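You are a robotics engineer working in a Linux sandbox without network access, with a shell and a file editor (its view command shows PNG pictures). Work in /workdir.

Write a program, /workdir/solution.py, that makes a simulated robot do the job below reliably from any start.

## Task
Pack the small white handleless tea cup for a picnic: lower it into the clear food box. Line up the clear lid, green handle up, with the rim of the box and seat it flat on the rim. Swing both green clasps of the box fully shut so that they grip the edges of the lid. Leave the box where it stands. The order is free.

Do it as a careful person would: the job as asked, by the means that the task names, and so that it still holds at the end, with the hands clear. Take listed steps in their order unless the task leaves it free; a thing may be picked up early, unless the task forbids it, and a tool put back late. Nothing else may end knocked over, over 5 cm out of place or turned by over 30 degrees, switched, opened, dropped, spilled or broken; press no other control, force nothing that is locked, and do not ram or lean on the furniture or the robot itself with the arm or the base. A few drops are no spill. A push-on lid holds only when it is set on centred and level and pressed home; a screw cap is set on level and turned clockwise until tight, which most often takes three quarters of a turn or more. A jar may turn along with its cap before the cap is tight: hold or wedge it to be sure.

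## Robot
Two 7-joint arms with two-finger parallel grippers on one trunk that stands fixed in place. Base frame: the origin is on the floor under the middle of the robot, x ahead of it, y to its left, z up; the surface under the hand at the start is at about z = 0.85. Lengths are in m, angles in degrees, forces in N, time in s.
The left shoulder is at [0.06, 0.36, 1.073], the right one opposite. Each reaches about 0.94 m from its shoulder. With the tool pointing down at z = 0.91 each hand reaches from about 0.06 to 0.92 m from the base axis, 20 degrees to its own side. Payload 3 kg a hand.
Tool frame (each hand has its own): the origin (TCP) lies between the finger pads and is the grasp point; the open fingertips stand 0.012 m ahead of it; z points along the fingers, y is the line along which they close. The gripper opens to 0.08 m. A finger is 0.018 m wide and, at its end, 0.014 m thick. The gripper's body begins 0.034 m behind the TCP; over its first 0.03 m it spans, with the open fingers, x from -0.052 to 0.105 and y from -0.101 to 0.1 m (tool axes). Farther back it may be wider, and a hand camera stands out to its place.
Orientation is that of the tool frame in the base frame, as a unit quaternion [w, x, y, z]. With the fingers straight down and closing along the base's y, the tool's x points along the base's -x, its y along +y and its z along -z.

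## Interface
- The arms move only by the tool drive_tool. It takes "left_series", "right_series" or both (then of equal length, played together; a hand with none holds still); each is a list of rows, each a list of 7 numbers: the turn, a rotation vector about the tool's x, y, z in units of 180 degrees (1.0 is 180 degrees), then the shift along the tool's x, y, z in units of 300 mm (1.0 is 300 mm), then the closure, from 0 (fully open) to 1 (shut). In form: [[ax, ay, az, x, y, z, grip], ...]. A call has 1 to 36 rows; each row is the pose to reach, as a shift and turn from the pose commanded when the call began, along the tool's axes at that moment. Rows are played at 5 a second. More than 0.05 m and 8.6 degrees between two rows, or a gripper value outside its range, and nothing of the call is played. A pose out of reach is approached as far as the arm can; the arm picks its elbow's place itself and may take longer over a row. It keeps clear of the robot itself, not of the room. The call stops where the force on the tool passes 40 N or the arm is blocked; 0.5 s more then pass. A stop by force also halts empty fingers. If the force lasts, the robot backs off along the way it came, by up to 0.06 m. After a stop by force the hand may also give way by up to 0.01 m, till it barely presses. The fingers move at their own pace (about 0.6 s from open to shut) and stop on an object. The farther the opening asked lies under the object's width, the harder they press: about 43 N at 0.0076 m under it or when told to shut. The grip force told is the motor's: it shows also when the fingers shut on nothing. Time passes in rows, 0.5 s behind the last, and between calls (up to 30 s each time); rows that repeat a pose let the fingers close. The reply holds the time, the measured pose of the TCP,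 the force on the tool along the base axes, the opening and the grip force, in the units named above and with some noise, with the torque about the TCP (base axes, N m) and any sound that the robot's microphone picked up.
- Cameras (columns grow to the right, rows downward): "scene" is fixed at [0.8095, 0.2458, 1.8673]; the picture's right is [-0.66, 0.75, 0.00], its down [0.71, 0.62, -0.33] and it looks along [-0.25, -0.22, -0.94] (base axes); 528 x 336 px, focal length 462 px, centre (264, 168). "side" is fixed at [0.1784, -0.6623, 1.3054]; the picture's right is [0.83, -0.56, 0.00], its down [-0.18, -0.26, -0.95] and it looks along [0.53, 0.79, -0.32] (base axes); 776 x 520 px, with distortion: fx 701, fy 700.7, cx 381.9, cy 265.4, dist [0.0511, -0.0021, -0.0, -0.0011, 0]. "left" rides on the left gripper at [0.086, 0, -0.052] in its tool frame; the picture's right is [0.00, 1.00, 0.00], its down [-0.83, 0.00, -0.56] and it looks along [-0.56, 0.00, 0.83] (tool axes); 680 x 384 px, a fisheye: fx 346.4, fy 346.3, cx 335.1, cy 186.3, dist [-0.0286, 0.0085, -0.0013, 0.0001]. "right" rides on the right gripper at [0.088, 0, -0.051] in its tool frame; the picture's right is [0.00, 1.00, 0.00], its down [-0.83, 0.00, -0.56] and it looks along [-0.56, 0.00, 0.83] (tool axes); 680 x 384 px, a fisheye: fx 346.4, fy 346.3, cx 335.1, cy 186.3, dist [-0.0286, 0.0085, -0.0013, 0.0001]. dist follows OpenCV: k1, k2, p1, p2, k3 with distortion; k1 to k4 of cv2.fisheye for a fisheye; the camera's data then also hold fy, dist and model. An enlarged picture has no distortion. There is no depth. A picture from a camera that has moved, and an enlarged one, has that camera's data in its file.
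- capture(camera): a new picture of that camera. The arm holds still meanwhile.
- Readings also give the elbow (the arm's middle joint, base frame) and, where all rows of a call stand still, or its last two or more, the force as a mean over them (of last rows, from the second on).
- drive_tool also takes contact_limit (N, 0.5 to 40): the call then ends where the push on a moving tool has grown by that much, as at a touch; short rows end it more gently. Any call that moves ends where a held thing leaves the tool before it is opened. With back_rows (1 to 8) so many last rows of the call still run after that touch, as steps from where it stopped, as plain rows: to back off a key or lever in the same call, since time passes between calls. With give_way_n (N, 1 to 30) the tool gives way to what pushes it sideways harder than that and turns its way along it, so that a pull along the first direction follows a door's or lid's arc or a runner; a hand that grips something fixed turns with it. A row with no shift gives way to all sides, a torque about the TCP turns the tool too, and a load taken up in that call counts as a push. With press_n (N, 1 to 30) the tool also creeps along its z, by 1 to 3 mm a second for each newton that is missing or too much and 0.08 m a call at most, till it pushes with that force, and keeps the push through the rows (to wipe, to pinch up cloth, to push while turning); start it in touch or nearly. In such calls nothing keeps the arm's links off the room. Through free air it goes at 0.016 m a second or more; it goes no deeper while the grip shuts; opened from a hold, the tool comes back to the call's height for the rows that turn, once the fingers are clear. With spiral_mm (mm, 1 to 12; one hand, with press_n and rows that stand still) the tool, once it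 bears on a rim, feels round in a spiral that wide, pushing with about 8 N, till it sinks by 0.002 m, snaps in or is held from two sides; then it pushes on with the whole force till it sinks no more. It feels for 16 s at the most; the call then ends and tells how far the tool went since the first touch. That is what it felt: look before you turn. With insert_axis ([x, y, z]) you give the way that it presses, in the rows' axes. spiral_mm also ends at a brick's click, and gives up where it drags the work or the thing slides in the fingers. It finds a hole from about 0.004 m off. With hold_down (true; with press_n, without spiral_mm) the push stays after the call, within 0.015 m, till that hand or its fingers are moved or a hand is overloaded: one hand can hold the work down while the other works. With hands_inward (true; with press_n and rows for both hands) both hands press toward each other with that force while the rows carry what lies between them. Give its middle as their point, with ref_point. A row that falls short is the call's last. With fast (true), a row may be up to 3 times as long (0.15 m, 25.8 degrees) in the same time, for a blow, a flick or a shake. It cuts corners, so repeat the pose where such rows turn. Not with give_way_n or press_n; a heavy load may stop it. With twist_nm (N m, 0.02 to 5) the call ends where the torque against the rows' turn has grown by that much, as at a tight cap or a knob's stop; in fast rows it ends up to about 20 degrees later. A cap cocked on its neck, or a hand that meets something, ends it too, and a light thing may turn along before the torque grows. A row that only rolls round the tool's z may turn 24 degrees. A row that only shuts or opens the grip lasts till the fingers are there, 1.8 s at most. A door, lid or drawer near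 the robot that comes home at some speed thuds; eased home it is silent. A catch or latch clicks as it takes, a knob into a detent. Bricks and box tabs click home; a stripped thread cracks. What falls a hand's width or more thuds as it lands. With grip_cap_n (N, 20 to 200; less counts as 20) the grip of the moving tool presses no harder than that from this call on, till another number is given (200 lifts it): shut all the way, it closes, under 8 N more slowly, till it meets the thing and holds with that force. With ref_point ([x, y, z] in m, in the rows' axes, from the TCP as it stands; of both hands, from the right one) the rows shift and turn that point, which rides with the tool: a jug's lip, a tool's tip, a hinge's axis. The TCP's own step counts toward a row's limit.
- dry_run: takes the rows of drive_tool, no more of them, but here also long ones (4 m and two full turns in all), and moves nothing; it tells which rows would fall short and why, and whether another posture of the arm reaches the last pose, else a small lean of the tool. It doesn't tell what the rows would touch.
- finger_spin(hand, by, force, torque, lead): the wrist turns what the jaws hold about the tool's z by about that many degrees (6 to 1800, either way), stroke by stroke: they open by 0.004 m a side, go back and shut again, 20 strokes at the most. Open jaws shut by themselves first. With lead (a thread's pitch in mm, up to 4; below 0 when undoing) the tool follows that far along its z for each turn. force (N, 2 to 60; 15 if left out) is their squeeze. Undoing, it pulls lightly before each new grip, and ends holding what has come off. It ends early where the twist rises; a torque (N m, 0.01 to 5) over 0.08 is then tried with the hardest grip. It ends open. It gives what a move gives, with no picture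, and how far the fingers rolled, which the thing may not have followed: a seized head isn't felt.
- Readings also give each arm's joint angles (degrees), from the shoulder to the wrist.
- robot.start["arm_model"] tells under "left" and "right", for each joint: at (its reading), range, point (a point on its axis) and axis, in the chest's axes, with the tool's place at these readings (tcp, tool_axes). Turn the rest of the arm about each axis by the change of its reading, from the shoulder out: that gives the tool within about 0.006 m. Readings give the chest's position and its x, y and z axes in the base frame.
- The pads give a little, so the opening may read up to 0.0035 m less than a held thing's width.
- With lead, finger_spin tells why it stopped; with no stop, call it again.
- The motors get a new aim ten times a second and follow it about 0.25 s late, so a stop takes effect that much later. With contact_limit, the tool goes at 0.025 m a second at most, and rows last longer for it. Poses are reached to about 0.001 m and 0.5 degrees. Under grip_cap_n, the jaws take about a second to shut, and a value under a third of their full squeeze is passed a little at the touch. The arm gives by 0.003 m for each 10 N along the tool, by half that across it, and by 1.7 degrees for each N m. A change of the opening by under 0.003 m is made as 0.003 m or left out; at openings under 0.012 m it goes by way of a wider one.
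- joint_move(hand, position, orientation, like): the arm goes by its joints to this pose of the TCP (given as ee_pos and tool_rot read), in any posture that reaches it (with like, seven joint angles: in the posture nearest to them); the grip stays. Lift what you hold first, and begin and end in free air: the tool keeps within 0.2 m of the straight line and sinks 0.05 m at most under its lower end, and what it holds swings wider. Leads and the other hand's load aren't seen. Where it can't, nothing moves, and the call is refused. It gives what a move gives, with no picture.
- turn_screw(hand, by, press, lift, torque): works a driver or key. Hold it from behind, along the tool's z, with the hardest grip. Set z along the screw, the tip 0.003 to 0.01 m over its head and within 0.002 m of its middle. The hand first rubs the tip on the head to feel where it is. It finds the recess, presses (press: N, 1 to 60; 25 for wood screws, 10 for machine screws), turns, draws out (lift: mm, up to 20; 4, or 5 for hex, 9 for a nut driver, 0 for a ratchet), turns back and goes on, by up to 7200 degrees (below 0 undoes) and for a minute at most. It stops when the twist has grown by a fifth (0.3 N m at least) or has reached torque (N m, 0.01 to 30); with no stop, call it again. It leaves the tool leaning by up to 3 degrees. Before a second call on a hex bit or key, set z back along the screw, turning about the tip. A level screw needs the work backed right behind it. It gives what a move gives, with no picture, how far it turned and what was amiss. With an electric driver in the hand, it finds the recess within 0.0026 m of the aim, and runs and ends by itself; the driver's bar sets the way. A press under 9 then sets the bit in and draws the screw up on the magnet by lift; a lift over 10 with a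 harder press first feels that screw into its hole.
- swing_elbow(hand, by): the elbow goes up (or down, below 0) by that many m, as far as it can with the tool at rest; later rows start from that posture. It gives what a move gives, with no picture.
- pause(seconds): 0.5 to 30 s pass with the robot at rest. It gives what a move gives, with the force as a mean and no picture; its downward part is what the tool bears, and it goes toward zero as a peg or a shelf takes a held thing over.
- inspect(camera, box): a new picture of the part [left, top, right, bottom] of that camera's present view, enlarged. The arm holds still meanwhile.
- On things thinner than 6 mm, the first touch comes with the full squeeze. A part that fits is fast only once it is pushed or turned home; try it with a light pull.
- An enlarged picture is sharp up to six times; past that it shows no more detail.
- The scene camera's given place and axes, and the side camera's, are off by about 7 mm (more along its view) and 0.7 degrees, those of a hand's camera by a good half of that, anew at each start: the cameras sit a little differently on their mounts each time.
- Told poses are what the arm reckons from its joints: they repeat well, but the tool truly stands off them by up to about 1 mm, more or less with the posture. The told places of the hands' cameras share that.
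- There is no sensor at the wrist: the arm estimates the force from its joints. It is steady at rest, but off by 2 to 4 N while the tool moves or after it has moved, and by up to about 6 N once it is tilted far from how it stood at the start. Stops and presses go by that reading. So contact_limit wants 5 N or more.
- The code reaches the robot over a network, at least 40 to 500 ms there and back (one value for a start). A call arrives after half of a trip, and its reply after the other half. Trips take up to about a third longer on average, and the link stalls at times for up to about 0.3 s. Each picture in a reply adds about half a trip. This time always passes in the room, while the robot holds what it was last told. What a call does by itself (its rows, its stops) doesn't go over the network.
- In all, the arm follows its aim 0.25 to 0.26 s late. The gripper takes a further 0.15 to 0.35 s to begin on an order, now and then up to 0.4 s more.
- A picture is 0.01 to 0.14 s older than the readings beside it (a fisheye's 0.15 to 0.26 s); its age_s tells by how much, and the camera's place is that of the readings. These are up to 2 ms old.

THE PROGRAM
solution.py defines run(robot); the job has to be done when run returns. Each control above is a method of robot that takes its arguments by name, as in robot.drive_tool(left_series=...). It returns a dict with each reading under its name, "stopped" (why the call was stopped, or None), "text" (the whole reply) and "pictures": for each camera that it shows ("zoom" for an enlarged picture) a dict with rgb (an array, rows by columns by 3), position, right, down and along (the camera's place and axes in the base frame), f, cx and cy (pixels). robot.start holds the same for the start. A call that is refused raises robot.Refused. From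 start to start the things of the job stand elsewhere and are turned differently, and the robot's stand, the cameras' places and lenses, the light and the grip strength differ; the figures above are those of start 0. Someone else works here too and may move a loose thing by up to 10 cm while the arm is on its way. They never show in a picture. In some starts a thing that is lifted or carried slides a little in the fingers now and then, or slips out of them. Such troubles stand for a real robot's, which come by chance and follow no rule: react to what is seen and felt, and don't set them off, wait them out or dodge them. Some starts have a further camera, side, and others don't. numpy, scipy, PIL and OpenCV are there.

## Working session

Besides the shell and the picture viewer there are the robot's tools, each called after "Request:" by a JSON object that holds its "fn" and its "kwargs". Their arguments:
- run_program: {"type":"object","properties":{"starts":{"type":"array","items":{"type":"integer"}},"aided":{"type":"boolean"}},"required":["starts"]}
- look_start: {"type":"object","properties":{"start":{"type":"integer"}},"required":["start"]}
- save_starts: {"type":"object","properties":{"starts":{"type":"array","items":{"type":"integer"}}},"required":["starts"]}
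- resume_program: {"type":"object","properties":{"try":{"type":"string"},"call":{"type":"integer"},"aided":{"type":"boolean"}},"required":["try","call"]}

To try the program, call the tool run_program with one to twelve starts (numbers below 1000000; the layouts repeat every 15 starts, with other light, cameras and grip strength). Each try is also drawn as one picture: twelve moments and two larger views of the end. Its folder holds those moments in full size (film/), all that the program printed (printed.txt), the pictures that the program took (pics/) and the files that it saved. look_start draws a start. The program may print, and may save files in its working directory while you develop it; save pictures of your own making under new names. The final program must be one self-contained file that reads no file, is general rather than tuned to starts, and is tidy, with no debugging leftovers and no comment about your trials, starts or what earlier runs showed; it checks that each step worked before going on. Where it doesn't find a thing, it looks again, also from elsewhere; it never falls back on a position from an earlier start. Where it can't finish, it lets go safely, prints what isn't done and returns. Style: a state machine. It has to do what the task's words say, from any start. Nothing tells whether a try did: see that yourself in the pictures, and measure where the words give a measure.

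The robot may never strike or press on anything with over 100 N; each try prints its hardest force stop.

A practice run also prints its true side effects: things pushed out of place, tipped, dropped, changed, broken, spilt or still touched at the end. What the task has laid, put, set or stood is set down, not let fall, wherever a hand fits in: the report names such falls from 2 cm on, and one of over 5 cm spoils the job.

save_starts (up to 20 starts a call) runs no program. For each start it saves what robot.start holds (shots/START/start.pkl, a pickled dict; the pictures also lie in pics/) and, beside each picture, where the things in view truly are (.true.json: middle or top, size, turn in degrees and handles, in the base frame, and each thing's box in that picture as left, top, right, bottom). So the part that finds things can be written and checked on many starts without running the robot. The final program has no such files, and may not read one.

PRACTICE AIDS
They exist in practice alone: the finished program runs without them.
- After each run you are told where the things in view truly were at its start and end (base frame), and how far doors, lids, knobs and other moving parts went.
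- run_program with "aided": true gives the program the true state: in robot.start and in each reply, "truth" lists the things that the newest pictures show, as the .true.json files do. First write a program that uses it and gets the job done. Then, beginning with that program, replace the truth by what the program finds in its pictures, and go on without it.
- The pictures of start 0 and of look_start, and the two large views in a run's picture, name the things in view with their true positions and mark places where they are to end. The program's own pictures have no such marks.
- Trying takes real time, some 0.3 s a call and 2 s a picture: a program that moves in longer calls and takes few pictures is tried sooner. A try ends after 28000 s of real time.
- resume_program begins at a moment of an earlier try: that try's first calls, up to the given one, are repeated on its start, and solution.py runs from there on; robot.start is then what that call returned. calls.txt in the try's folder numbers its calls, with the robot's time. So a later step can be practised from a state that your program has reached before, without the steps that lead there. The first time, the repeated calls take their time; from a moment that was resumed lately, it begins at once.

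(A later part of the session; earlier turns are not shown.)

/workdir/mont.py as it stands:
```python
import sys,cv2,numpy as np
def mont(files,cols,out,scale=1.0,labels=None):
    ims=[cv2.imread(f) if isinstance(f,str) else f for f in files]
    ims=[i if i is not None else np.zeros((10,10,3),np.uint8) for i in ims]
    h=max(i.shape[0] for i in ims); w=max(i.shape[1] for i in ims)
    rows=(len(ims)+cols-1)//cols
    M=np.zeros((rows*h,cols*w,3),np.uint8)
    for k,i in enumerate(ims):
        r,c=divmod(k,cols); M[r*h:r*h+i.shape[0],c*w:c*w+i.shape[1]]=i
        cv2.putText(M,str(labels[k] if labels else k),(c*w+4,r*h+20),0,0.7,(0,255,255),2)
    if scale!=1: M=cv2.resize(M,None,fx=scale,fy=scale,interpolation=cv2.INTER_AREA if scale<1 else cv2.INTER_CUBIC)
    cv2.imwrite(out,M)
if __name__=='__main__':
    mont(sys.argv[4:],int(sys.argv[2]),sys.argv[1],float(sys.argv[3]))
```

Request:
{"fn": "run_program", "kwargs": {"starts": [1,8], "aided": true}}

```text
start 1: the program ran to its end; ended at 56 s after 65 calls; force stops 0; side effects: none; picture: runs/011_start1/film.png
truly, at the start (base frame, m): small tea cup middle [0.574, 0.367, 0.885], turned -90.0 degrees; clear food box middle [0.561, 0.079, 0.891], turned 179.0 degrees; clear box lid middle [0.572, -0.207, 0.869], turned -11.0 degrees; clear box top [0.561, 0.079, 0.933], turned 179.0 degrees; green box clasp middle [0.559, -0.024, 0.913], turned to 100.0 degrees (shut 0.0, open 150.0); green box clasp middle [0.563, 0.182, 0.913], turned to 100.0 degrees (shut 0.0, open 150.0)
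truly, at the end (base frame, m): small tea cup middle [0.574, 0.367, 0.885], turned -90.0 degrees; clear food box middle [0.561, 0.079, 0.891], turned 179.0 degrees; clear box lid middle [0.572, -0.207, 0.869], turned -11.0 degrees; clear box top [0.561, 0.079, 0.933], turned 179.0 degrees; green box clasp middle [0.559, -0.024, 0.913], turned to 100.0 degrees (shut 0.0, open 150.0); green box clasp middle [0.563, 0.182, 0.913], turned to 100.0 degrees (shut 0.0, open 150.0); mug middle [0.86, 0.23, 0.897], turned 110.0 degrees; lunch plate middle [0.9, 0.03, 0.862], turned -90.0 degrees
truly, parts that move: green box clasp turns from 0 (shut) to 150 (open) degrees: 100 at the start, 100 to 100 on the way, 100 at the end; green box clasp turns from 0 (shut) to 150 (open) degrees: 100 at the start, 100 to 100 on the way, 100 at the end; top drawer unit drawer slides from 0 (shut) to 663 (open) mm: 0 at the start, 0 to 0 on the way, 0 at the end
.08] w 0.08 0.0 q [11.0, 0.5, 15.8, 119.4, -0.2, 60.2, -43.1] None
L left t 9.7 p [0.4839, 0.1242, 1.0328] cmd [0.484  0.1235 1.0326] F [3.4, 1.0, 1.6] T [-0.18, 0.32, -0.05] w 0.08 0.0 q [11.5, -17.2, 19.3, 151.7, 15.4, 19.9, -11.8] None
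L left t 12.6 p [0.5144, 0.1269, 1.049] cmd [0.5148 0.1269 1.0484] F [0.1, 0.9, 0.3] T [-0.2, -0.05, -0.06] w 0.08 0.0 q [9.6, -10.2, 12.8, 137.4, 34.7, 43.8, 8.7] None
L left t 15.4 p [0.5429, 0.0476, 1.0607] cmd [0.5424 0.0468 1.0606] F [1.4, 1.3, -0.1] T [-0.27, 0.02, -0.06] w 0.08 0.1 q [9.5, 5.8, 24.1, 113.4, -2.6, 61.5, 94.9] None
L left t 18.5 p [0.5658, 0.0789, 1.0473] cmd [0.5654 0.079  1.0468] F [0.3, 2.0, 1.7] T [-0.26, -0.19, -0.13] w 0.08 0.1 q [3.6, 15.7, 25.8, 101.2, 0.7, 77.7, 29.1] None
R right t 28.8 p [0.4954, -0.2067, 1.0484] cmd [ 0.4956 -0.207   1.0487] F [0.4, -0.3, -0.1] T [0.23, 0.06, 0.05] w 0.08 0.1 q [12.5, -13.2, 6.7, 136.7, 1.7, 56.5, 18.1] None
R right t 32.0 p [0.5532, -0.2577, 1.016] cmd [ 0.5535 -0.2577  1.0155] F [0.2, -0.9, -0.1] T [0.23, -0.05, -0.03] w 0.08 0.0 q [13.6, -3.7, -2.0, 131.6, 0.2, 52.0, -58.6] None
R right t 34.6 p [0.4728, -0.2643, 0.9779] cmd [ 0.4727 -0.2643  0.9781] F [-1.2, -1.5, -0.7] T [0.12, -0.15, 0.06] w 0.08 0.1 q [17.7, -19.6, -2.6, 163.7, 25.5, 12.6, -38.7] None
R right t 37.4 p [0.508, -0.2618, 1.0005] cmd [ 0.5074 -0.2623  1.0009] F [-0.6, -0.9, -1.4] T [0.36, -0.02, 0.03] w 0.08 0.2 q [11.4, -11.7, -5.0, 145.4, 33.7, 44.3, -7.5] None
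R right t 40.3 p [0.5454, -0.1605, 1.0153] cmd [ 0.545  -0.1602  1.0155] F [-0.3, -0.4, 0.6] T [0.1, -0.02, 0.16] w 0.08 0.0 q [9.4, -0.3, 13.0, 127.6, -0.3, 52.6, 82.7] None
R right t 43.4 p [0.57, -0.2069, 0.9955] cmd [ 0.5699 -0.207   0.9958] F [-0.6, -1.5, -0.4] T [0.3, -0.04, 0.07] w 0.08 0.0 q [4.5, 10.3, 11.4, 114.8, 2.1, 69.5, 14.9] None
R right t 47.6 p [0.5048, 0.0474, 1.1015] cmd [0.5045 0.0464 1.1021] F [-0.2, -1.7, -0.2] T [0.29, -0.12, -0.08] w 0.08 0.0 q [19.6, 9.2, 24.4, 103.1, -4.2, 68.6, 15.2] None
R right t 50.2 p [0.5608, 0.0425, 1.0606] cmd [0.561  0.0418 1.0606] F [-1.1, -0.7, -0.4] T [0.14, -0.23, -0.02] w 0.08 0.1 q [14.4, 18.8, 27.7, 97.3, -9.3, 66.2, -45.4] None
R right t 53.1 p [0.4837, 0.0349, 1.0327] cmd [0.484  0.0345 1.0326] F [0.2, -0.2, -2.2] T [0.1, -0.18, 0.15] w 0.08 0.0 q [16.9, -0.7, 26.1, 134.2, -13.9, 22.4, 24.8] None
R right t 55.5 p [0.5115, 0.0505, 1.053] cmd [0.5108 0.0497 1.0527] F [-0.4, -0.3, -1.5] T [0.14, -0.11, 0.07] w 0.08 0.0 q [16.0, 4.7, 25.1, 121.5, 12.9, 37.6, 51.7] None

start 8: the program ran to its end; ended at 62 s after 65 calls; force stops 0; side effects: none; picture: runs/011_start8/film.png
truly, at the start (base frame, m): small tea cup middle [0.591, 0.225, 0.885], turned 143.0 degrees; clear food box middle [0.555, 0.062, 0.891], turned -110.0 degrees; clear box lid middle [0.618, -0.209, 0.869], turned -136.0 degrees; clear box top [0.555, 0.062, 0.933], turned -110.0 degrees; green box clasp middle [0.652, 0.027, 0.913], turned to 100.0 degrees (shut 0.0, open 150.0); green box clasp middle [0.459, 0.097, 0.913], turned to 100.0 degrees (shut 0.0, open 150.0)
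truly, at the end (base frame, m): small tea cup middle [0.524, 0.295, 0.885], turned 146.0 degrees; clear food box middle [0.555, 0.062, 0.891], turned -110.0 degrees; clear box lid middle [0.618, -0.209, 0.869], turned -136.0 degrees; clear box top [0.555, 0.062, 0.933], turned -110.0 degrees; green box clasp middle [0.652, 0.027, 0.913], turned to 100.0 degrees (shut 0.0, open 150.0); green box clasp middle [0.459, 0.097, 0.913], turned to 100.0 degrees (shut 0.0, open 150.0); mug middle [0.81, 0.13, 0.897], turned 110.0 degrees; lunch plate middle [0.85, -0.07, 0.862], turned -90.0 degrees
truly, parts that move: green box clasp turns from 0 (shut) to 150 (open) degrees: 100 at the start, 100 to 100 on the way, 100 at the end; green box clasp turns from 0 (shut) to 150 (open) degrees: 100 at the start, 100 to 100 on the way, 100 at the end; top drawer unit drawer slides from 0 (shut) to 663 (open) mm: 0 at the start, 0 to 0 on the way, 0 at the end
 [10.5, 1.0, 18.0, 119.0, -0.1, 60.3, -41.3] None
L left t 11.8 p [0.478, 0.1054, 1.0323] cmd [0.478  0.1065 1.0326] F [0.6, 0.7, 0.5] T [0.06, 0.06, -0.11] w 0.0799 0.1 q [10.6, -16.6, 22.4, 150.8, 13.6, 20.3, -8.3] None
L left t 15.7 p [0.5089, 0.1096, 1.0484] cmd [0.5088 0.1099 1.0484] F [0.3, -0.5, -0.3] T [0.17, -0.08, 0.12] w 0.0799 0.0 q [9.7, -9.9, 14.8, 137.3, 35.2, 42.9, 10.7] None
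L left t 18.9 p [0.5361, 0.0313, 1.0607] cmd [0.5364 0.0298 1.0606] F [-0.1, -0.1, 0.0] T [0.09, -0.14, -0.06] w 0.0799 0.0 q [10.0, 6.6, 25.6, 112.5, -3.5, 61.9, 97.5] None
L left t 22.3 p [0.5597, 0.0624, 1.0458] cmd [0.5594 0.062  1.0468] F [-0.4, 0.6, 1.2] T [-0.05, -0.26, 0.16] w 0.0799 0.1 q [3.6, 16.4, 27.7, 100.9, 0.3, 77.2, 30.6] None
R right t 32.7 p [0.5416, -0.209, 1.0484] cmd [ 0.5416 -0.209   1.0487] F [0.4, -0.1, 1.2] T [-0.04, -0.07, -0.03] w 0.0799 0.1 q [15.8, -5.8, 1.6, 128.8, 0.1, 57.1, 17.4] None
R right t 36.2 p [0.5999, -0.2595, 1.0154] cmd [ 0.5995 -0.2597  1.0155] F [0.4, 0.6, -0.4] T [-0.11, 0.01, 0.07] w 0.0799 0.1 q [12.8, 3.7, -2.3, 122.6, 0.3, 53.7, -59.9] None
R right t 39.2 p [0.5189, -0.2669, 0.9781] cmd [ 0.5187 -0.2663  0.9781] F [1.0, 1.0, -1.0] T [-0.09, 0.05, 0.02] w 0.0799 0.1 q [16.1, -11.7, -2.6, 155.5, 28.4, 13.4, -42.6] None
R right t 42.5 p [0.5534, -0.2649, 1.0012] cmd [ 0.5534 -0.2643  1.0009] F [-0.6, 0.0, -1.2] T [-0.01, -0.08, -0.05] w 0.0799 0.1 q [9.9, -4.4, -4.6, 137.2, 34.3, 45.6, -8.5] None
R right t 45.6 p [0.5908, -0.1621, 1.0154] cmd [ 0.591  -0.1622  1.0155] F [0.4, -0.1, -0.6] T [0.02, -0.13, 0.13] w 0.0799 0.1 q [16.1, 6.6, 4.6, 118.8, -1.0, 54.7, 81.5] None
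R right t 49.1 p [0.6159, -0.2088, 0.9958] cmd [ 0.6159 -0.209   0.9958] F [1.0, 0.3, -1.4] T [0.03, 0.1, 0.03] w 0.0799 0.1 q [7.8, 17.4, 6.9, 104.5, 1.8, 72.6, 13.7] None
R right t 53.6 p [0.4988, 0.0297, 1.1018] cmd [0.4985 0.0294 1.1021] F [0.3, 0.7, 0.1] T [-0.09, -0.09, -0.02] w 0.0799 0.0 q [22.2, 6.0, 20.3, 106.8, -2.3, 67.7, 13.3] None
R right t 56.3 p [0.5555, 0.0246, 1.0609] cmd [0.555  0.0248 1.0606] F [0.7, 1.2, -0.9] T [-0.18, -0.04, -0.04] w 0.0799 0.1 q [17.2, 15.3, 22.7, 101.3, -6.2, 64.8, -48.3] None
R right t 59.2 p [0.4781, 0.0181, 1.0325] cmd [0.478  0.0175 1.0326] F [0.9, 1.6, 0.4] T [-0.21, 0.11, 0.07] w 0.0799 0.1 q [18.5, -3.5, 23.6, 137.3, -9.7, 21.5, 20.7] None
R right t 61.6 p [0.5051, 0.0323, 1.053] cmd [0.5048 0.0327 1.0527] F [0.7, -1.1, 0.2] T [0.08, -0.04, 0.0] w 0.0799 0.1 q [17.6, 1.6, 22.4, 125.1, 15.5, 36.8, 49.1] None
```

```bash
cd /workdir; d=$(ls -d runs/* | tail -1); ls $d; head -3 $d/printed.txt | cut -c1-1500
```

```text
calls.txt
film
film.png
log.pkl
pics
printed.txt
solution.py
{'stopped': None, 'text': 'left hand would fall short: row 1, 2, 3 (row 1: the arm is stretched; short by 0.138 m and 0.0 degrees; no clear posture reaches the last pose from here)', 'left hand would fall short': 'row 1, 2, 3 (row 1: the arm is stretched; short by 0.138 m and 0.0 degrees; no clear posture reaches the last pose from here)', 'truth': [{'name': 'small tea cup', 'centre': [0.591, 0.225, 0.885], 'size': [0.062, 0.062, 0.07], 'yaw': 143.0, 'tilt': 0, 'foot_top_z': [0.85, 0.92]}, {'name': 'clear food box', 'centre': [0.555, 0.062, 0.891], 'size': [0.118, 0.162, 0.083], 'yaw': -110.0, 'tilt': 0, 'foot_top_z': [0.85, 0.933]}, {'name': 'clear box lid', 'centre': [0.618, -0.209, 0.869], 'size': [0.124, 0.168, 0.038], 'yaw': -136.0, 'tilt': 0,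 'foot_top_z': [0.85, 0.888]}, {'name': 'clear box', 'top': [0.555, 0.062, 0.933], 'size': [0.122, 0.166], 'yaw': -110.0}, {'name': 'green box clasp', 'centre': [0.652, 0.027, 0.913], 'handles': [[0.654, 0.026, 0.911]], 'moves': 'turns', 'axis': [0.34, 0.94, 0.0], 'pivot': [0.636, 0.032, 0.916], 'now': 100.0, 'shut_open': [0.0, 150.0]}, {'name': 'green box clasp', 'centre': [0.459, 0.097, 0.913], 'handles': [[0.456, 0.098, 0.911]], 'moves': 'turns', 'axis': [-0.34, -0.94, 0.0], 'pivot': [0.474, 0.091, 0.916], 'now': 100.0, 'shut_open': [0.0, 150.0]}], 'pictures': {}}
{'stopped': None, 'text': 'every row is in reach', 'every row is in reach': '', 'truth': [{'name': 'small tea cup', 'centre': [0.591, 0.225, 0.885], 'size': [0.062, 0.062, 0.07], 'yaw': 143.0, 'tilt': 0, 'foot_top_z': [0.85, 0.92]}, {'name': 'clear food box', 'centre': [0.555, 0.062, 0.891], 'size': [0.118, 0.162, 0.083], 'yaw': -110.0, 'tilt': 0, 'foot_top_z': [0.85, 0.933]}, {'name': 'clear box lid', 'centre': [0.618, -0.209, 0.869], 'size': [0.124, 0.168, 0.038], 'yaw': -136.0, 'tilt': 0, 'foot_top_z': [0.85, 0.888]}, {'name': 'clear box', 'top': [0.555, 0.062, 0.933], 'size': [0.122, 0.166], 'yaw': -110.0}, {'name': 'green box clasp', 'centre': [0.652, 0.027, 0.913], 'handles': [[0.654, 0.026, 0.911]], 'moves': 'turns', 'axis': [0.34, 0.94, 0.0], 'pivot': [0.636, 0.032, 0.916], 'now': 100.0, 'shut_open': [0.0, 150.0]}, {'name': 'green box clasp', 'centre': [0.459, 0.097, 0.913], 'handles': [[0.456, 0.098, 0.911]], 'moves': 'turns', 'axis': [-0.34, -0.94, 0.0], 'pivot': [0.474, 0.091, 0.916], 'now': 100.0, 'shut_open': [0.0, 150.0]}], 'pictures': {}}
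L left t 4.4 p [0.4893, 0.0618, 1.1018] cmd [0.4898 0.062  1.1021] F [-0.6, 0.0, -0.2] T [-0.01, -0.21, -0.03] w 0.0799 0.0 q [11.6, -5.9, 22.5, 120.3, 2.4, 65.3, 33.0] None
```

```bash
cd /workdir; cat > dev/v1.py <<'E'
import sys; sys.path.insert(0,'/workdir'); sys.path.insert(0,'/workdir/dev')
from base import *
from mont import mont
log=pickle.load(open('runs/011_start1/log.pkl','rb'))
mont([l['c']['rgb'][:,:,::-1] for l in log if not l['tag'].endswith('z')],3,'/tmp/m.png')
z=[l['c']['rgb'][:,:,::-1] for l in log if l['tag'].endswith('z')]
mont([z[i] for i in (2,3,4,5,10,11,14,15,16,17,22,23)],3,'/tmp/m2.png',0.85)
E
python3 dev/v1.py
```

```text
(no output)
```

View /tmp/m.png

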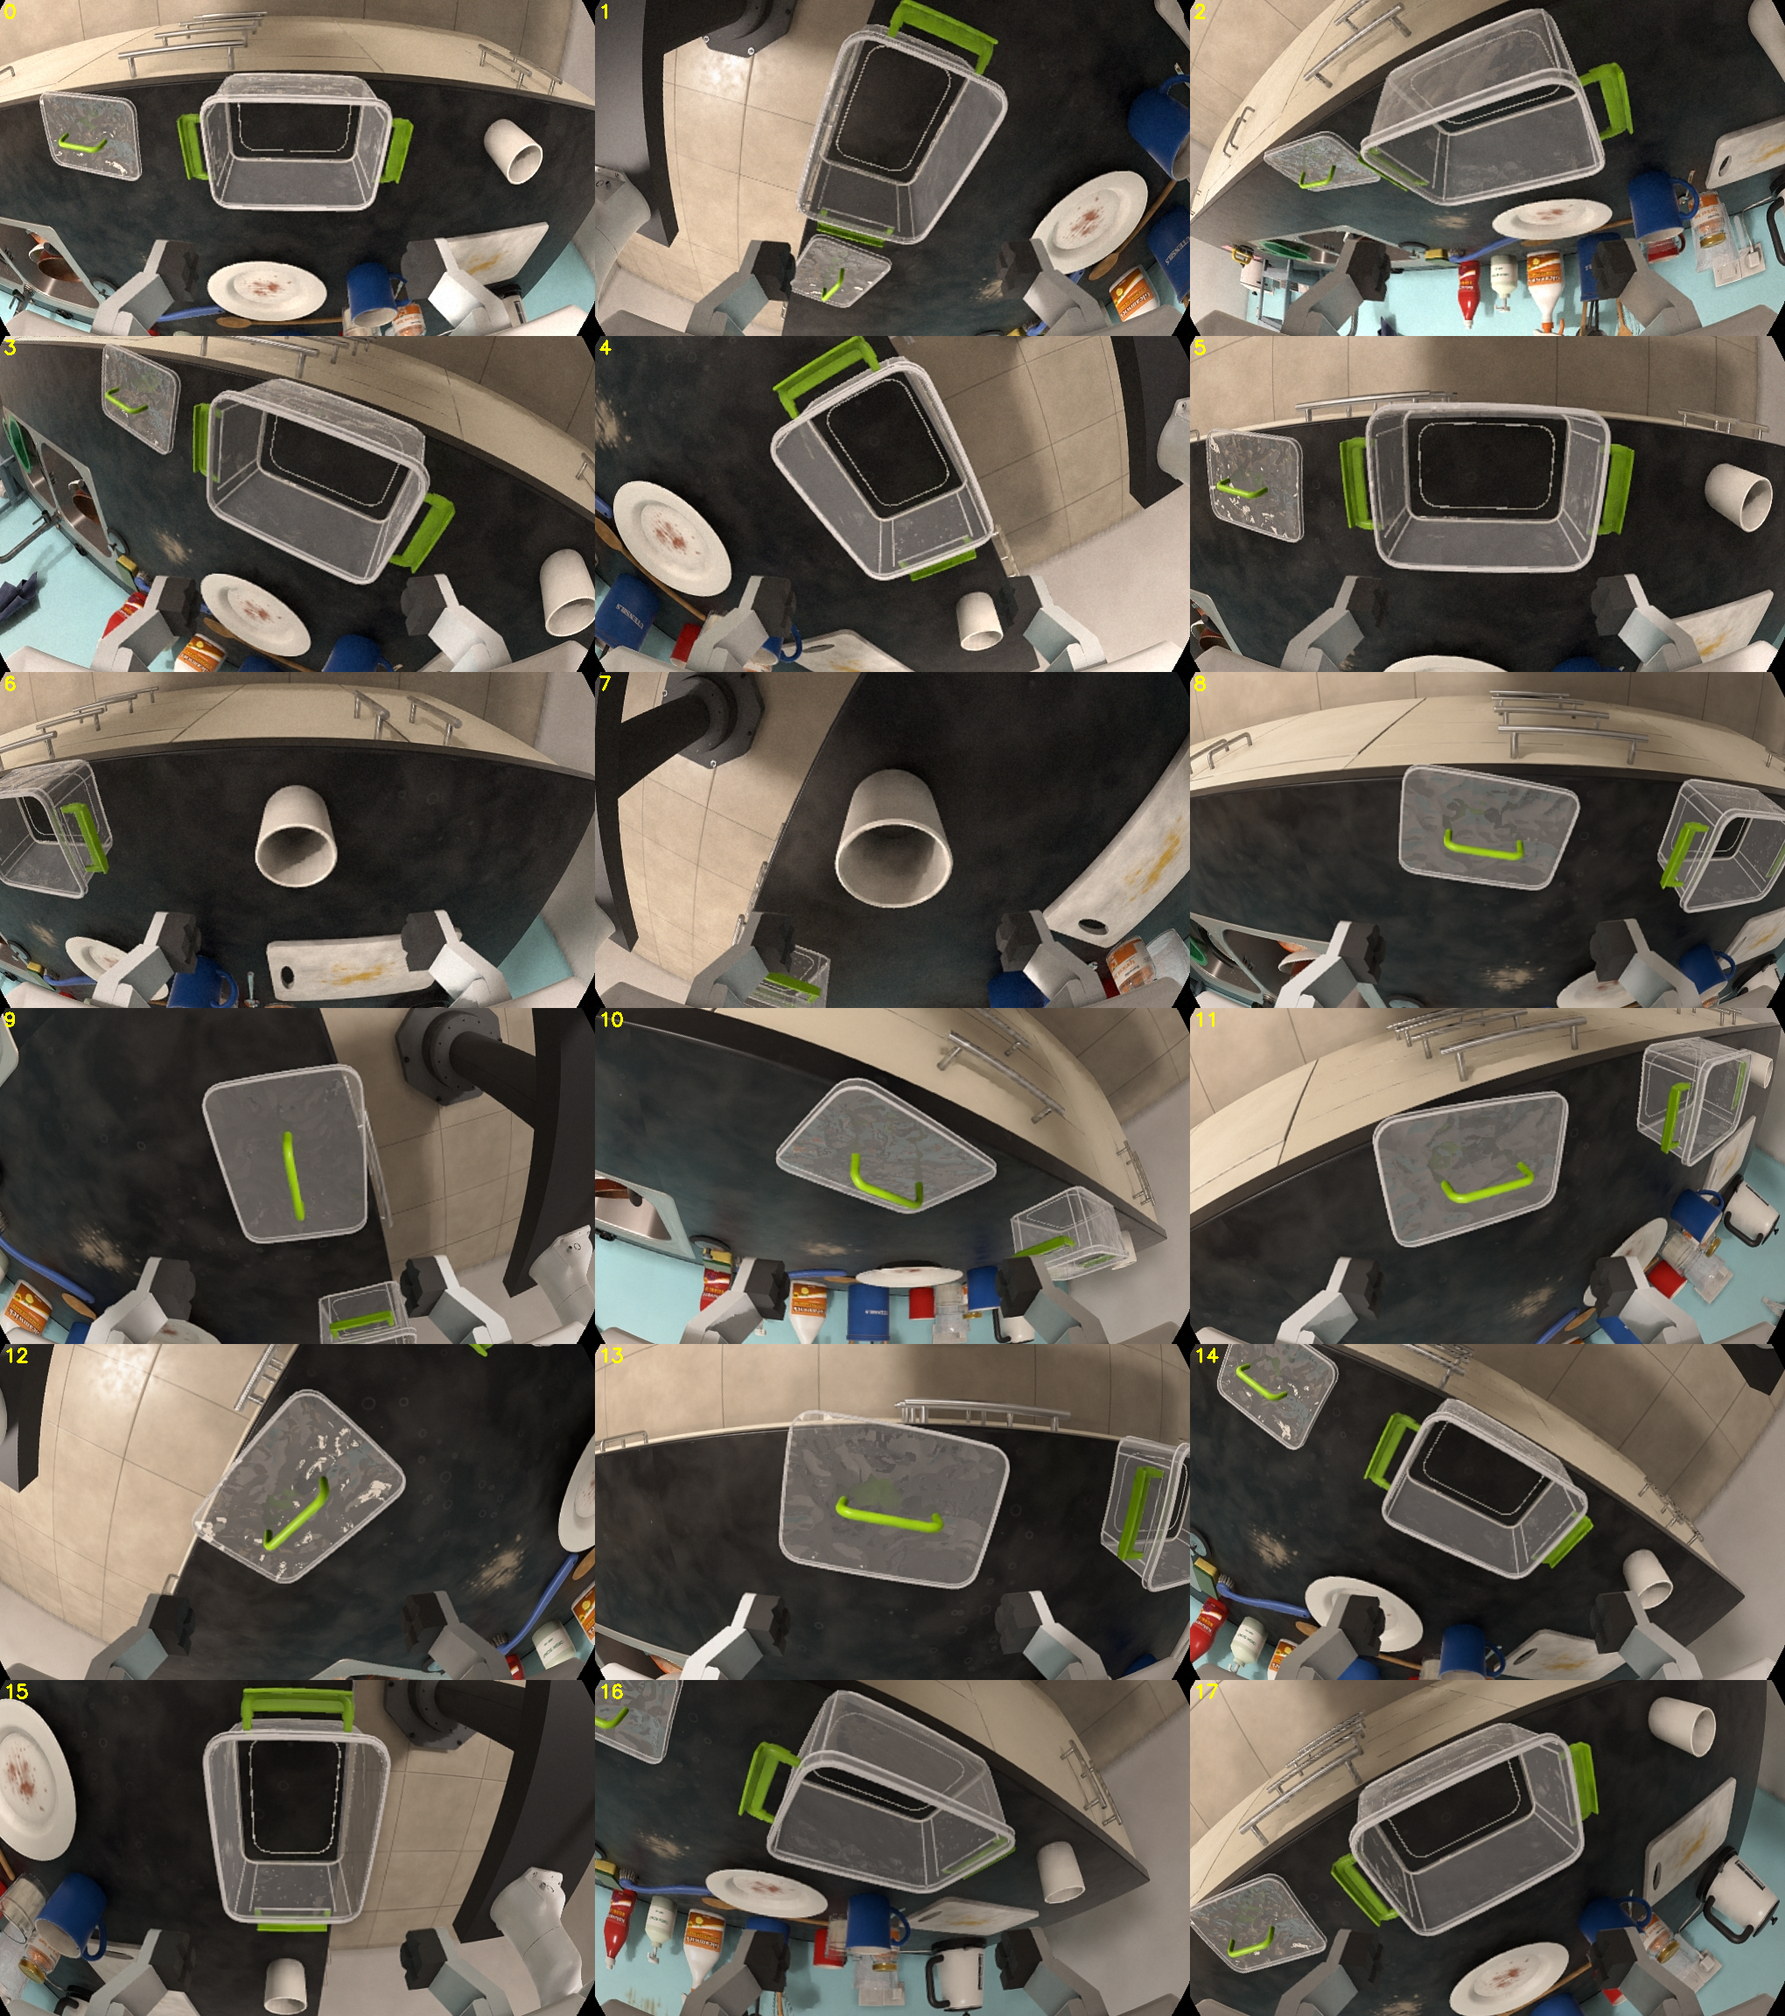

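View /tmp/m2.png

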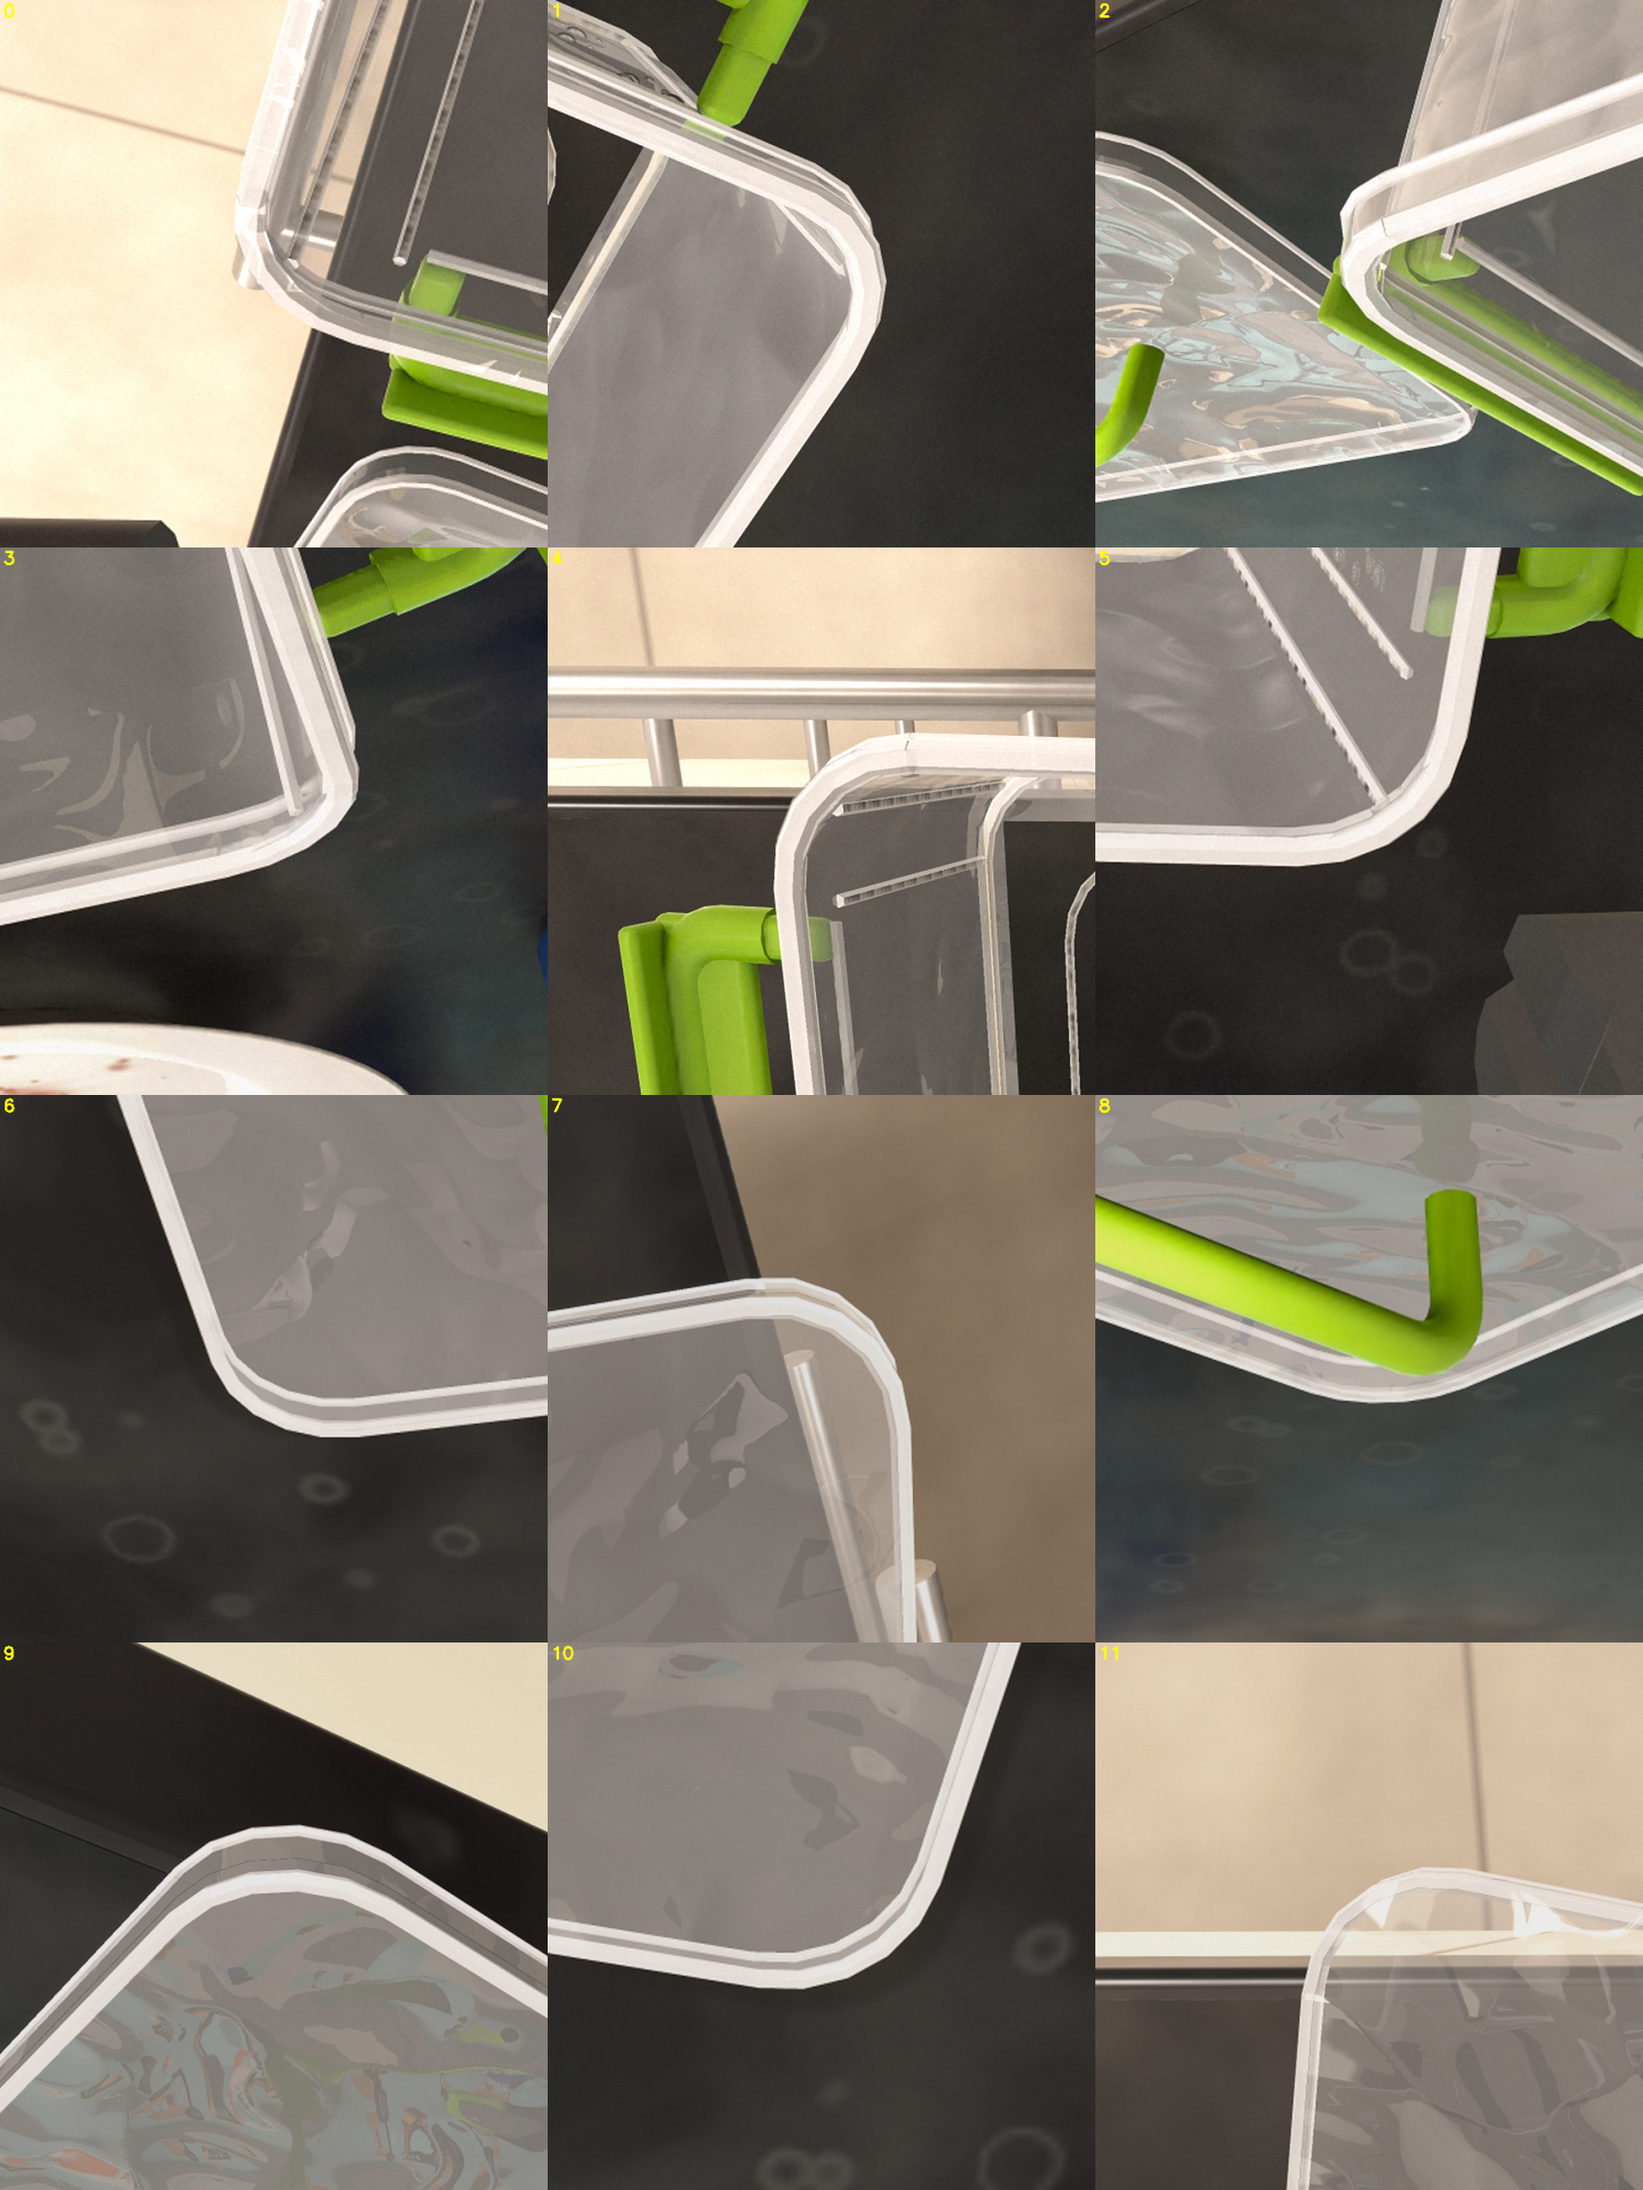

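```bash
cd /workdir; cat > dev/p0_geom.py <<'E'
import cv2
import numpy as np
from scipy.optimize import least_squares
from scipy.spatial.transform import Rotation

X, Y, Z = np.eye(3)


# ---------------------------------------------------------------- geometry

def unit(v):
    return v / (np.linalg.norm(v, axis=-1, keepdims=True) + 1e-12)


def turn(vector):
    """Rotation matrix of a rotation vector given in degrees."""
    return Rotation.from_rotvec(np.radians(vector)).as_matrix()


def wrap(angle, period=360.0):
    return (angle + period / 2) % period - period / 2


def bearing(v):
    return float(np.degrees(np.arctan2(v[1], v[0])))


def heading(angle):
    return turn(Z * angle)[:, 0]


class Pose:
    """A rigid placement: rotation matrix R and position p."""

    def __init__(self, R, p):
        self.R, self.p = np.array(R, float), np.array(p, float)

    @staticmethod
    def level(p, yaw=0.0):
        return Pose(turn(Z * yaw), p)

    def __call__(self, points):
        return np.asarray(points) @ self.R.T + self.p

    def __matmul__(self, other):
        return Pose(self.R @ other.R, self(other.p))

    def inverse(self):
        return Pose(self.R.T, -self.R.T @ self.p)

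    def shifted(self, shift):
        return Pose(self.R, self.p + shift)

    def nudged(self, step):
        """Shifted by step[:3] (m) and turned about its own origin by step[3:] (rad)."""
        return Pose(Rotation.from_rotvec(step[3:]).as_matrix() @ self.R, self.p + step[:3])

    @property
    def yaw(self):
        return bearing(self.R[:, 0])

    @property
    def tilt(self):
        return float(np.degrees(np.arccos(np.clip(self.R[2, 2], -1, 1))))
E
cat > dev/p1_vis.py <<'E'


# ---------------------------------------------------------------- pictures

class View:
    """A picture of a hand's fisheye camera; mount corrects the camera's told place."""

    def __init__(self, picture, mount):
        axes = np.c_[picture["right"], picture["down"], picture["along"]]
        self.told = Pose(Rotation.from_matrix(axes).as_matrix(), picture["position"])
        self.pose = self.told @ mount
        self.focal = np.array([picture["f"], picture.get("fy", picture["f"])])
        self.centre = np.array([picture["cx"], picture["cy"]]) - 0.5
        self.dist = picture["dist"]
        self.rgb = picture["rgb"].astype(np.float32)
        red, green, blue = cv2.split(cv2.GaussianBlur(self.rgb, (0, 0), 0.8))
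        pale = cv2.GaussianBlur(self.rgb.min(axis=2), (0, 0), 0.7)
        self.pale = pale / max(np.percentile(pale, 99), 60.0)
        self.lime = (np.clip(((green - blue) / (green + 10) - 0.25) / 0.3, 0, 1)
                     * np.clip((green / (red + 5) - 1.0) / 0.12, 0, 1))
        self.vivid = np.clip(green - blue, 0, None) / 120.0

    def project(self, points):
        q = self.pose.inverse()(points)
        r = np.hypot(q[..., 0], q[..., 1]) + 1e-12
        angle = np.minimum(np.arctan2(r, q[..., 2]), 1.6)
        bent = angle * np.polyval([*self.dist[::-1], 1.0], angle ** 2)
        return self.centre + self.focal * q[..., :2] * (bent / r)[..., None]

    def sample(self, image, points):
        """The image's values at rows of points; NaN outside the picture."""
        uv = self.project(points).astype(np.float32)
        return cv2.remap(image, uv, None, cv2.INTER_LINEAR,
                         borderMode=cv2.BORDER_CONSTANT, borderValue=(np.nan,) * 3)


class Outline:
    """Samples along parallel bright bands of a thing, in the thing's own frame.

    points: (samples, bands, 3) band centres; tangents: (samples, 3);
    radii and gains: half width and brightness of each band; channel: the View's image.
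    """

    def __init__(self, points, tangents, radii, gains, channel):
        self.points, self.tangents = np.array(points), np.array(tangents)
        self.radii, self.gains, self.channel = np.array(radii), np.array(gains), channel


def rim_outline(bands):
    """The four straight sides of a rim; bands: (inset from the lid's edge, height, radius, gain)."""
    inset, height, radii, gains = np.array(bands).T
    points, tangents = [], []
    for out, along, reach, length in ((X, Y, HALF_LENGTH, HALF_WIDTH), (Y, X, HALF_WIDTH, HALF_LENGTH)):
        straight = length - CORNER - 0.002
        for sign in (1, -1):
            for t in np.linspace(-straight, straight, int(straight / 0.002)):
                points.append(along * t + np.outer(sign * (reach - inset), out) + np.outer(height, Z))
                tangents.append(along)
    return Outline(points, tangents, radii, gains, "pale")


class Match:
    """How well an outline's bands match the picture when slid sideways, sample by sample."""

    def __init__(self, view, outline, pose, search, hidden=None):
        bands = pose(outline.points) - view.pose.p
        ray, tangent = bands[:, 0], outline.tangents @ pose.R.T
        depth = np.linalg.norm(ray, axis=1)
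        side = unit(np.cross(tangent, ray))
        scale = depth[:, None] / np.einsum("nbk,nk->nb", bands, unit(ray))
        offsets = np.einsum("nbk,nk->nb", bands, side) * scale
        pixel = depth / view.focal[0]
        step = max(0.4 * np.median(pixel), 1e-4)
        margin = outline.radii.max() + 3 * pixel.max()
        span = int((np.abs(offsets).max() + margin) / step) + 1
        slack = int(search / step) + 2
        grid = np.arange(-span, span + 1) * step
        blur = (1.3 * pixel + 1e-4)[:, None, None]
        inside = (outline.radii * scale)[..., None] - np.abs(grid - offsets[..., None])
        template = np.diff((outline.gains[:, None] * (1 + np.tanh(inside / blur))).max(axis=1))
        window = ((grid[1:] > offsets.min(axis=1, keepdims=True) - margin)
                  & (grid[1:] < offsets.max(axis=1, keepdims=True) + margin))

        line = np.arange(-span - slack, span + slack + 1) * step
        across = view.pose.p + ray[:, None] + side[:, None] * line[:, None]
        image = getattr(view, outline.channel)
        slope = np.diff(np.mean([view.sample(image, across + tangent[:, None] * t)
                                 for t in np.linspace(-0.0016, 0.0016, 5)], axis=0))
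        windows = np.lib.stride_tricks.sliding_window_view(slope, 2 * span, axis=1)
        self.seen = ~(np.isnan(windows[:, slack]) & window).any(axis=1)
        if hidden is not None:
            self.seen &= ~hidden(view.pose.p + ray)
        windows = np.nan_to_num(windows)
        overlap = np.einsum("nsk,nk->ns", windows, unit(template))
        energy = np.einsum("nsk,nk->ns", windows ** 2, window.astype(float))
        floor = (0.05 ** 2 * step / pixel)[:, None]
        self.curves = overlap / np.sqrt(energy + floor) * self.seen[:, None]
        self.overlap = overlap
        self.shifts = np.arange(-slack, slack + 1) * step
        self.view, self.local = view, outline.points[:, 0]
        self.ray, self.tangent, self.side, self.pixel = ray, tangent, side, pixel
        self.lever = np.c_[side, np.cross(view.pose.p + ray - pose.p, side)]

    def score(self, steps):
        """Summed match for each of some small steps of the pose."""
        index = (steps @ self.lever.T - self.shifts[0]) / (self.shifts[1] - self.shifts[0])
        index = np.clip(np.rint(index).astype(int), 0, len(self.shifts) - 1)
        return np.clip(self.curves, 0, None)[np.arange(len(self.curves)), index].sum(axis=1)

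    def planes(self):
        """The samples that matched: their model points, the normals (camera axes) of the
        planes of sight that hold them, and weights that turn metres into pixels."""
        best = np.argmax(self.overlap * np.clip(self.curves, 0, None), axis=1)
        rows = np.flatnonzero((best > 0) & (best < len(self.shifts) - 1))
        rows = rows[self.curves[rows, best[rows]] > 0.5]
        best = best[rows]
        before, peak, after = (self.overlap[rows, best + k] for k in (-1, 0, 1))
        fine = np.clip(0.5 * (after - before) / np.maximum(2 * peak - before - after, 1e-9), -1, 1)
        shift = self.shifts[best] + fine * (self.shifts[1] - self.shifts[0])
        normal = unit(np.cross(self.tangent[rows], self.ray[rows] + self.side[rows] * shift[:, None]))
        return self.local[rows], normal @ self.view.pose.R, self.curves[rows, best] ** 2 / self.pixel[rows]


def misfit(planes, camera, pose):
    points, normals, weights = planes
    return np.sum(camera.inverse()(pose(points)) * normals, axis=1) * weights
E
cat > dev/cal1.py <<'E'
import pickle,sys
sys.path.insert(0,'/workdir')
exec(open('dev/p0_geom.py').read())
HALF_LENGTH,HALF_WIDTH,CORNER=0.084,0.062,0.018
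exec(open('dev/p1_vis.py').read())
from mont import mont
I=Pose(np.eye(3),np.zeros(3))
class ZView(View):
    def __init__(s,p,m):
        s.fish=p.get('model')=='fisheye'
        View.__init__(s,dict(p,dist=p.get('dist',[0,0,0,0])),m)
    def project(s,P):
        if s.fish: return View.project(s,P)
        q=s.pose.inverse()(P); return s.centre+s.focal*q[...,:2]/np.maximum(q[...,2:],1e-3)
def truth_pose(T,name):
    t=[t for t in T if t['name']==name][0]
    return Pose.level([*t['centre'][:2],t['foot_top_z'][0]],t['yaw']+90)
def grid(*ax): return np.stack(np.meshgrid(*ax,indexing='ij'),-1).reshape(-1,len(ax))
def single(v,outs,pose):
    ms=[Match(v,o,pose,0.012) for o in outs]
    r=np.arange(-0.008,0.0081,0.001)
    G=grid(r,r,r,[0],[0],np.radians([-1,0,1]))
    pose=pose.nudged(G[np.argmax(sum(m.score(G) for m in ms))])
    for s in (0.002,0.001):
        pl=[Match(v,o,pose,s).planes() for o in outs]
        x=least_squares(lambda x:np.r_[np.concatenate([misfit(p,v.pose,pose.nudged(x)) for p in pl]),x/0.02],np.zeros(6),loss='cauchy',f_scale=0.5).x
        pose=pose.nudged(x)
    return pose,pl
def bundle(vs,outs,pose,fixz=True):
    pls=[single(v,outs,pose)[1] for v in vs]
    x=np.zeros(12)
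    for it in range(3):
        def f(x):
            M=I.nudged(x[:6]); P=pose.nudged(x[6:]*[1,1,0 if fixz else 1,0,0,1])
            return np.r_[np.concatenate([misfit(p,v.told@M,P) for v,pl in zip(vs,pls) for p in pl]),x/0.05]
        r=least_squares(f,x,loss='cauchy',f_scale=0.7,x_scale=0.001); x=r.x
        M=I.nudged(x[:6]); P=pose.nudged(x[6:]*[1,1,0 if fixz else 1,0,0,1])
        for v in vs: v.pose=v.told@M
        pls=[[Match(v,o,P,0.0015).planes() for o in outs] for v in vs]
    print('mount mm',np.round(x[:3]*1e3,2),'deg',np.round(np.degrees(x[3:6]),2),'pose',np.round(x[6:9]*1e3,2),np.round(np.degrees(x[11]),2),'rms',np.round(np.median(np.abs(r.fun)),3),len(r.fun))
    return M,P
BOX=[(0.0045,0.0815,0.0017,1),(0.0015,0.075,0.0008,0.8)]
LID=[(0.001,0.007,0.001,1),(0.0005,0.0005,0.0007,0.9)]
def sino(items,out,ref):
    S=np.zeros((90,400));N=np.zeros((90,400))+1e-6
    for v,P in items:
        pts=P(out.points[:,0]*[1,1,0]); loc=out.points[:,0]
        outw=np.where(out.tangents[:,1:2]>0,X*np.sign(loc[:,:1]),Y*np.sign(loc[:,1:2]))
        base=out.tangents*np.sum(loc*out.tangents,1)[:,None]+outw*np.where(out.tangents[:,1:2]>0,HALF_LENGTH,HALF_WIDTH)+Z*ref
        pts=P(base); o=outw@P.R.T
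        d=v.pose.p-pts; al=np.arctan2(np.sum(d*o,1),d[:,2])
        m=o*np.cos(al)[:,None]-Z*np.sin(al)[:,None]
        xs=(np.arange(400)-200)*5e-5
        val=v.sample(v.pale,pts[:,None]+m[:,None]*xs[:,None])
        for a,row in zip(np.degrees(al),val):
            k=int((a+90)/2); ok=~np.isnan(row)
            if 0<=k<90: S[k,ok]+=row[ok];N[k,ok]+=1
    im=cv2.resize(np.clip(S/N*255,0,255).astype(np.uint8),(800,900),interpolation=cv2.INTER_NEAREST)
    im=cv2.cvtColor(im,cv2.COLOR_GRAY2BGR)
    for k in range(-10,11): cv2.line(im,(400+k*40,0),(400+k*40,8 if k else 900),(0,0,255),1)
    for a in range(-80,81,20): cv2.putText(im,str(a),(0,int((a+90)*5)),0,0.5,(0,255,0))
    return im
def draw(im,bands,ref):
    for ins,h,r,g in bands:
        for a in range(-80,81,2):
            c=-ins*np.cos(np.radians(a))-(h-ref)*np.sin(np.radians(a))
            for e in (c-r,c+r): cv2.circle(im,(int(round(400+e*40000)),int((a+90)*5)),1,(0,255,255),-1)
    return im
if __name__=='__main__':
    items={'box':[],'lid':[]}
    for run in ('011_start1','011_start8'):
        log=pickle.load(open(f'runs/{run}/log.pkl','rb'))
        for h,tag,name,bands in (('left','box','clear food box',BOX),('right','box','clear food box',BOX),('right','lid','clear box lid',LID)):
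            L=[l for l in log if l['h']==h and l['tag']==tag]
            vs=[ZView(l['c'],I) for l in L]
            M,P=bundle(vs,[rim_outline(bands)],truth_pose(L[0]['truth'],name))
            items[tag]+=[(ZView(l['c'],M),P) for l in log if l['h']==h and l['tag']==tag+'z']
    mont([draw(sino(items['box'],rim_outline(BOX),0.08),BOX,0.08),draw(sino(items['lid'],rim_outline(LID),0.004),LID,0.004)],2,'/tmp/m.png')
E
time python3 dev/cal1.py
```

```text
mount mm [-4.85 -0.99 -0.46] deg [-0.65  0.4  -0.04] pose [-0.47 -1.72  0.  ] -0.26 rms 0.267 609
mount mm [ 0.43 -3.62  3.16] deg [ 0.19 -0.42  0.55] pose [-0.53 -0.08 -0.  ] -0.98 rms 0.216 423
mount mm [-1.26  1.93 -2.77] deg [ 0.9  -0.16  0.51] pose [ 0.7  -0.49 -0.  ] -0.26 rms 0.142 630
mount mm [ 1.87 -3.5   5.33] deg [ 0.05 -0.16  0.32] pose [ 0.33 -2.89  0.  ] -0.16 rms 0.198 608
mount mm [ 3.02 -0.25  4.08] deg [-0.26  0.66  0.02] pose [ 0.71 -0.45  0.  ] 0.09 rms 0.11 395
mount mm [ 3.3   1.12 -1.98] deg [-0.08  0.68  0.04] pose [ 0.15 -0.53  0.  ] 0.2 rms 0.084 627
real	0m5.552s
user	0m6.495s
sys	0m0.977s
```

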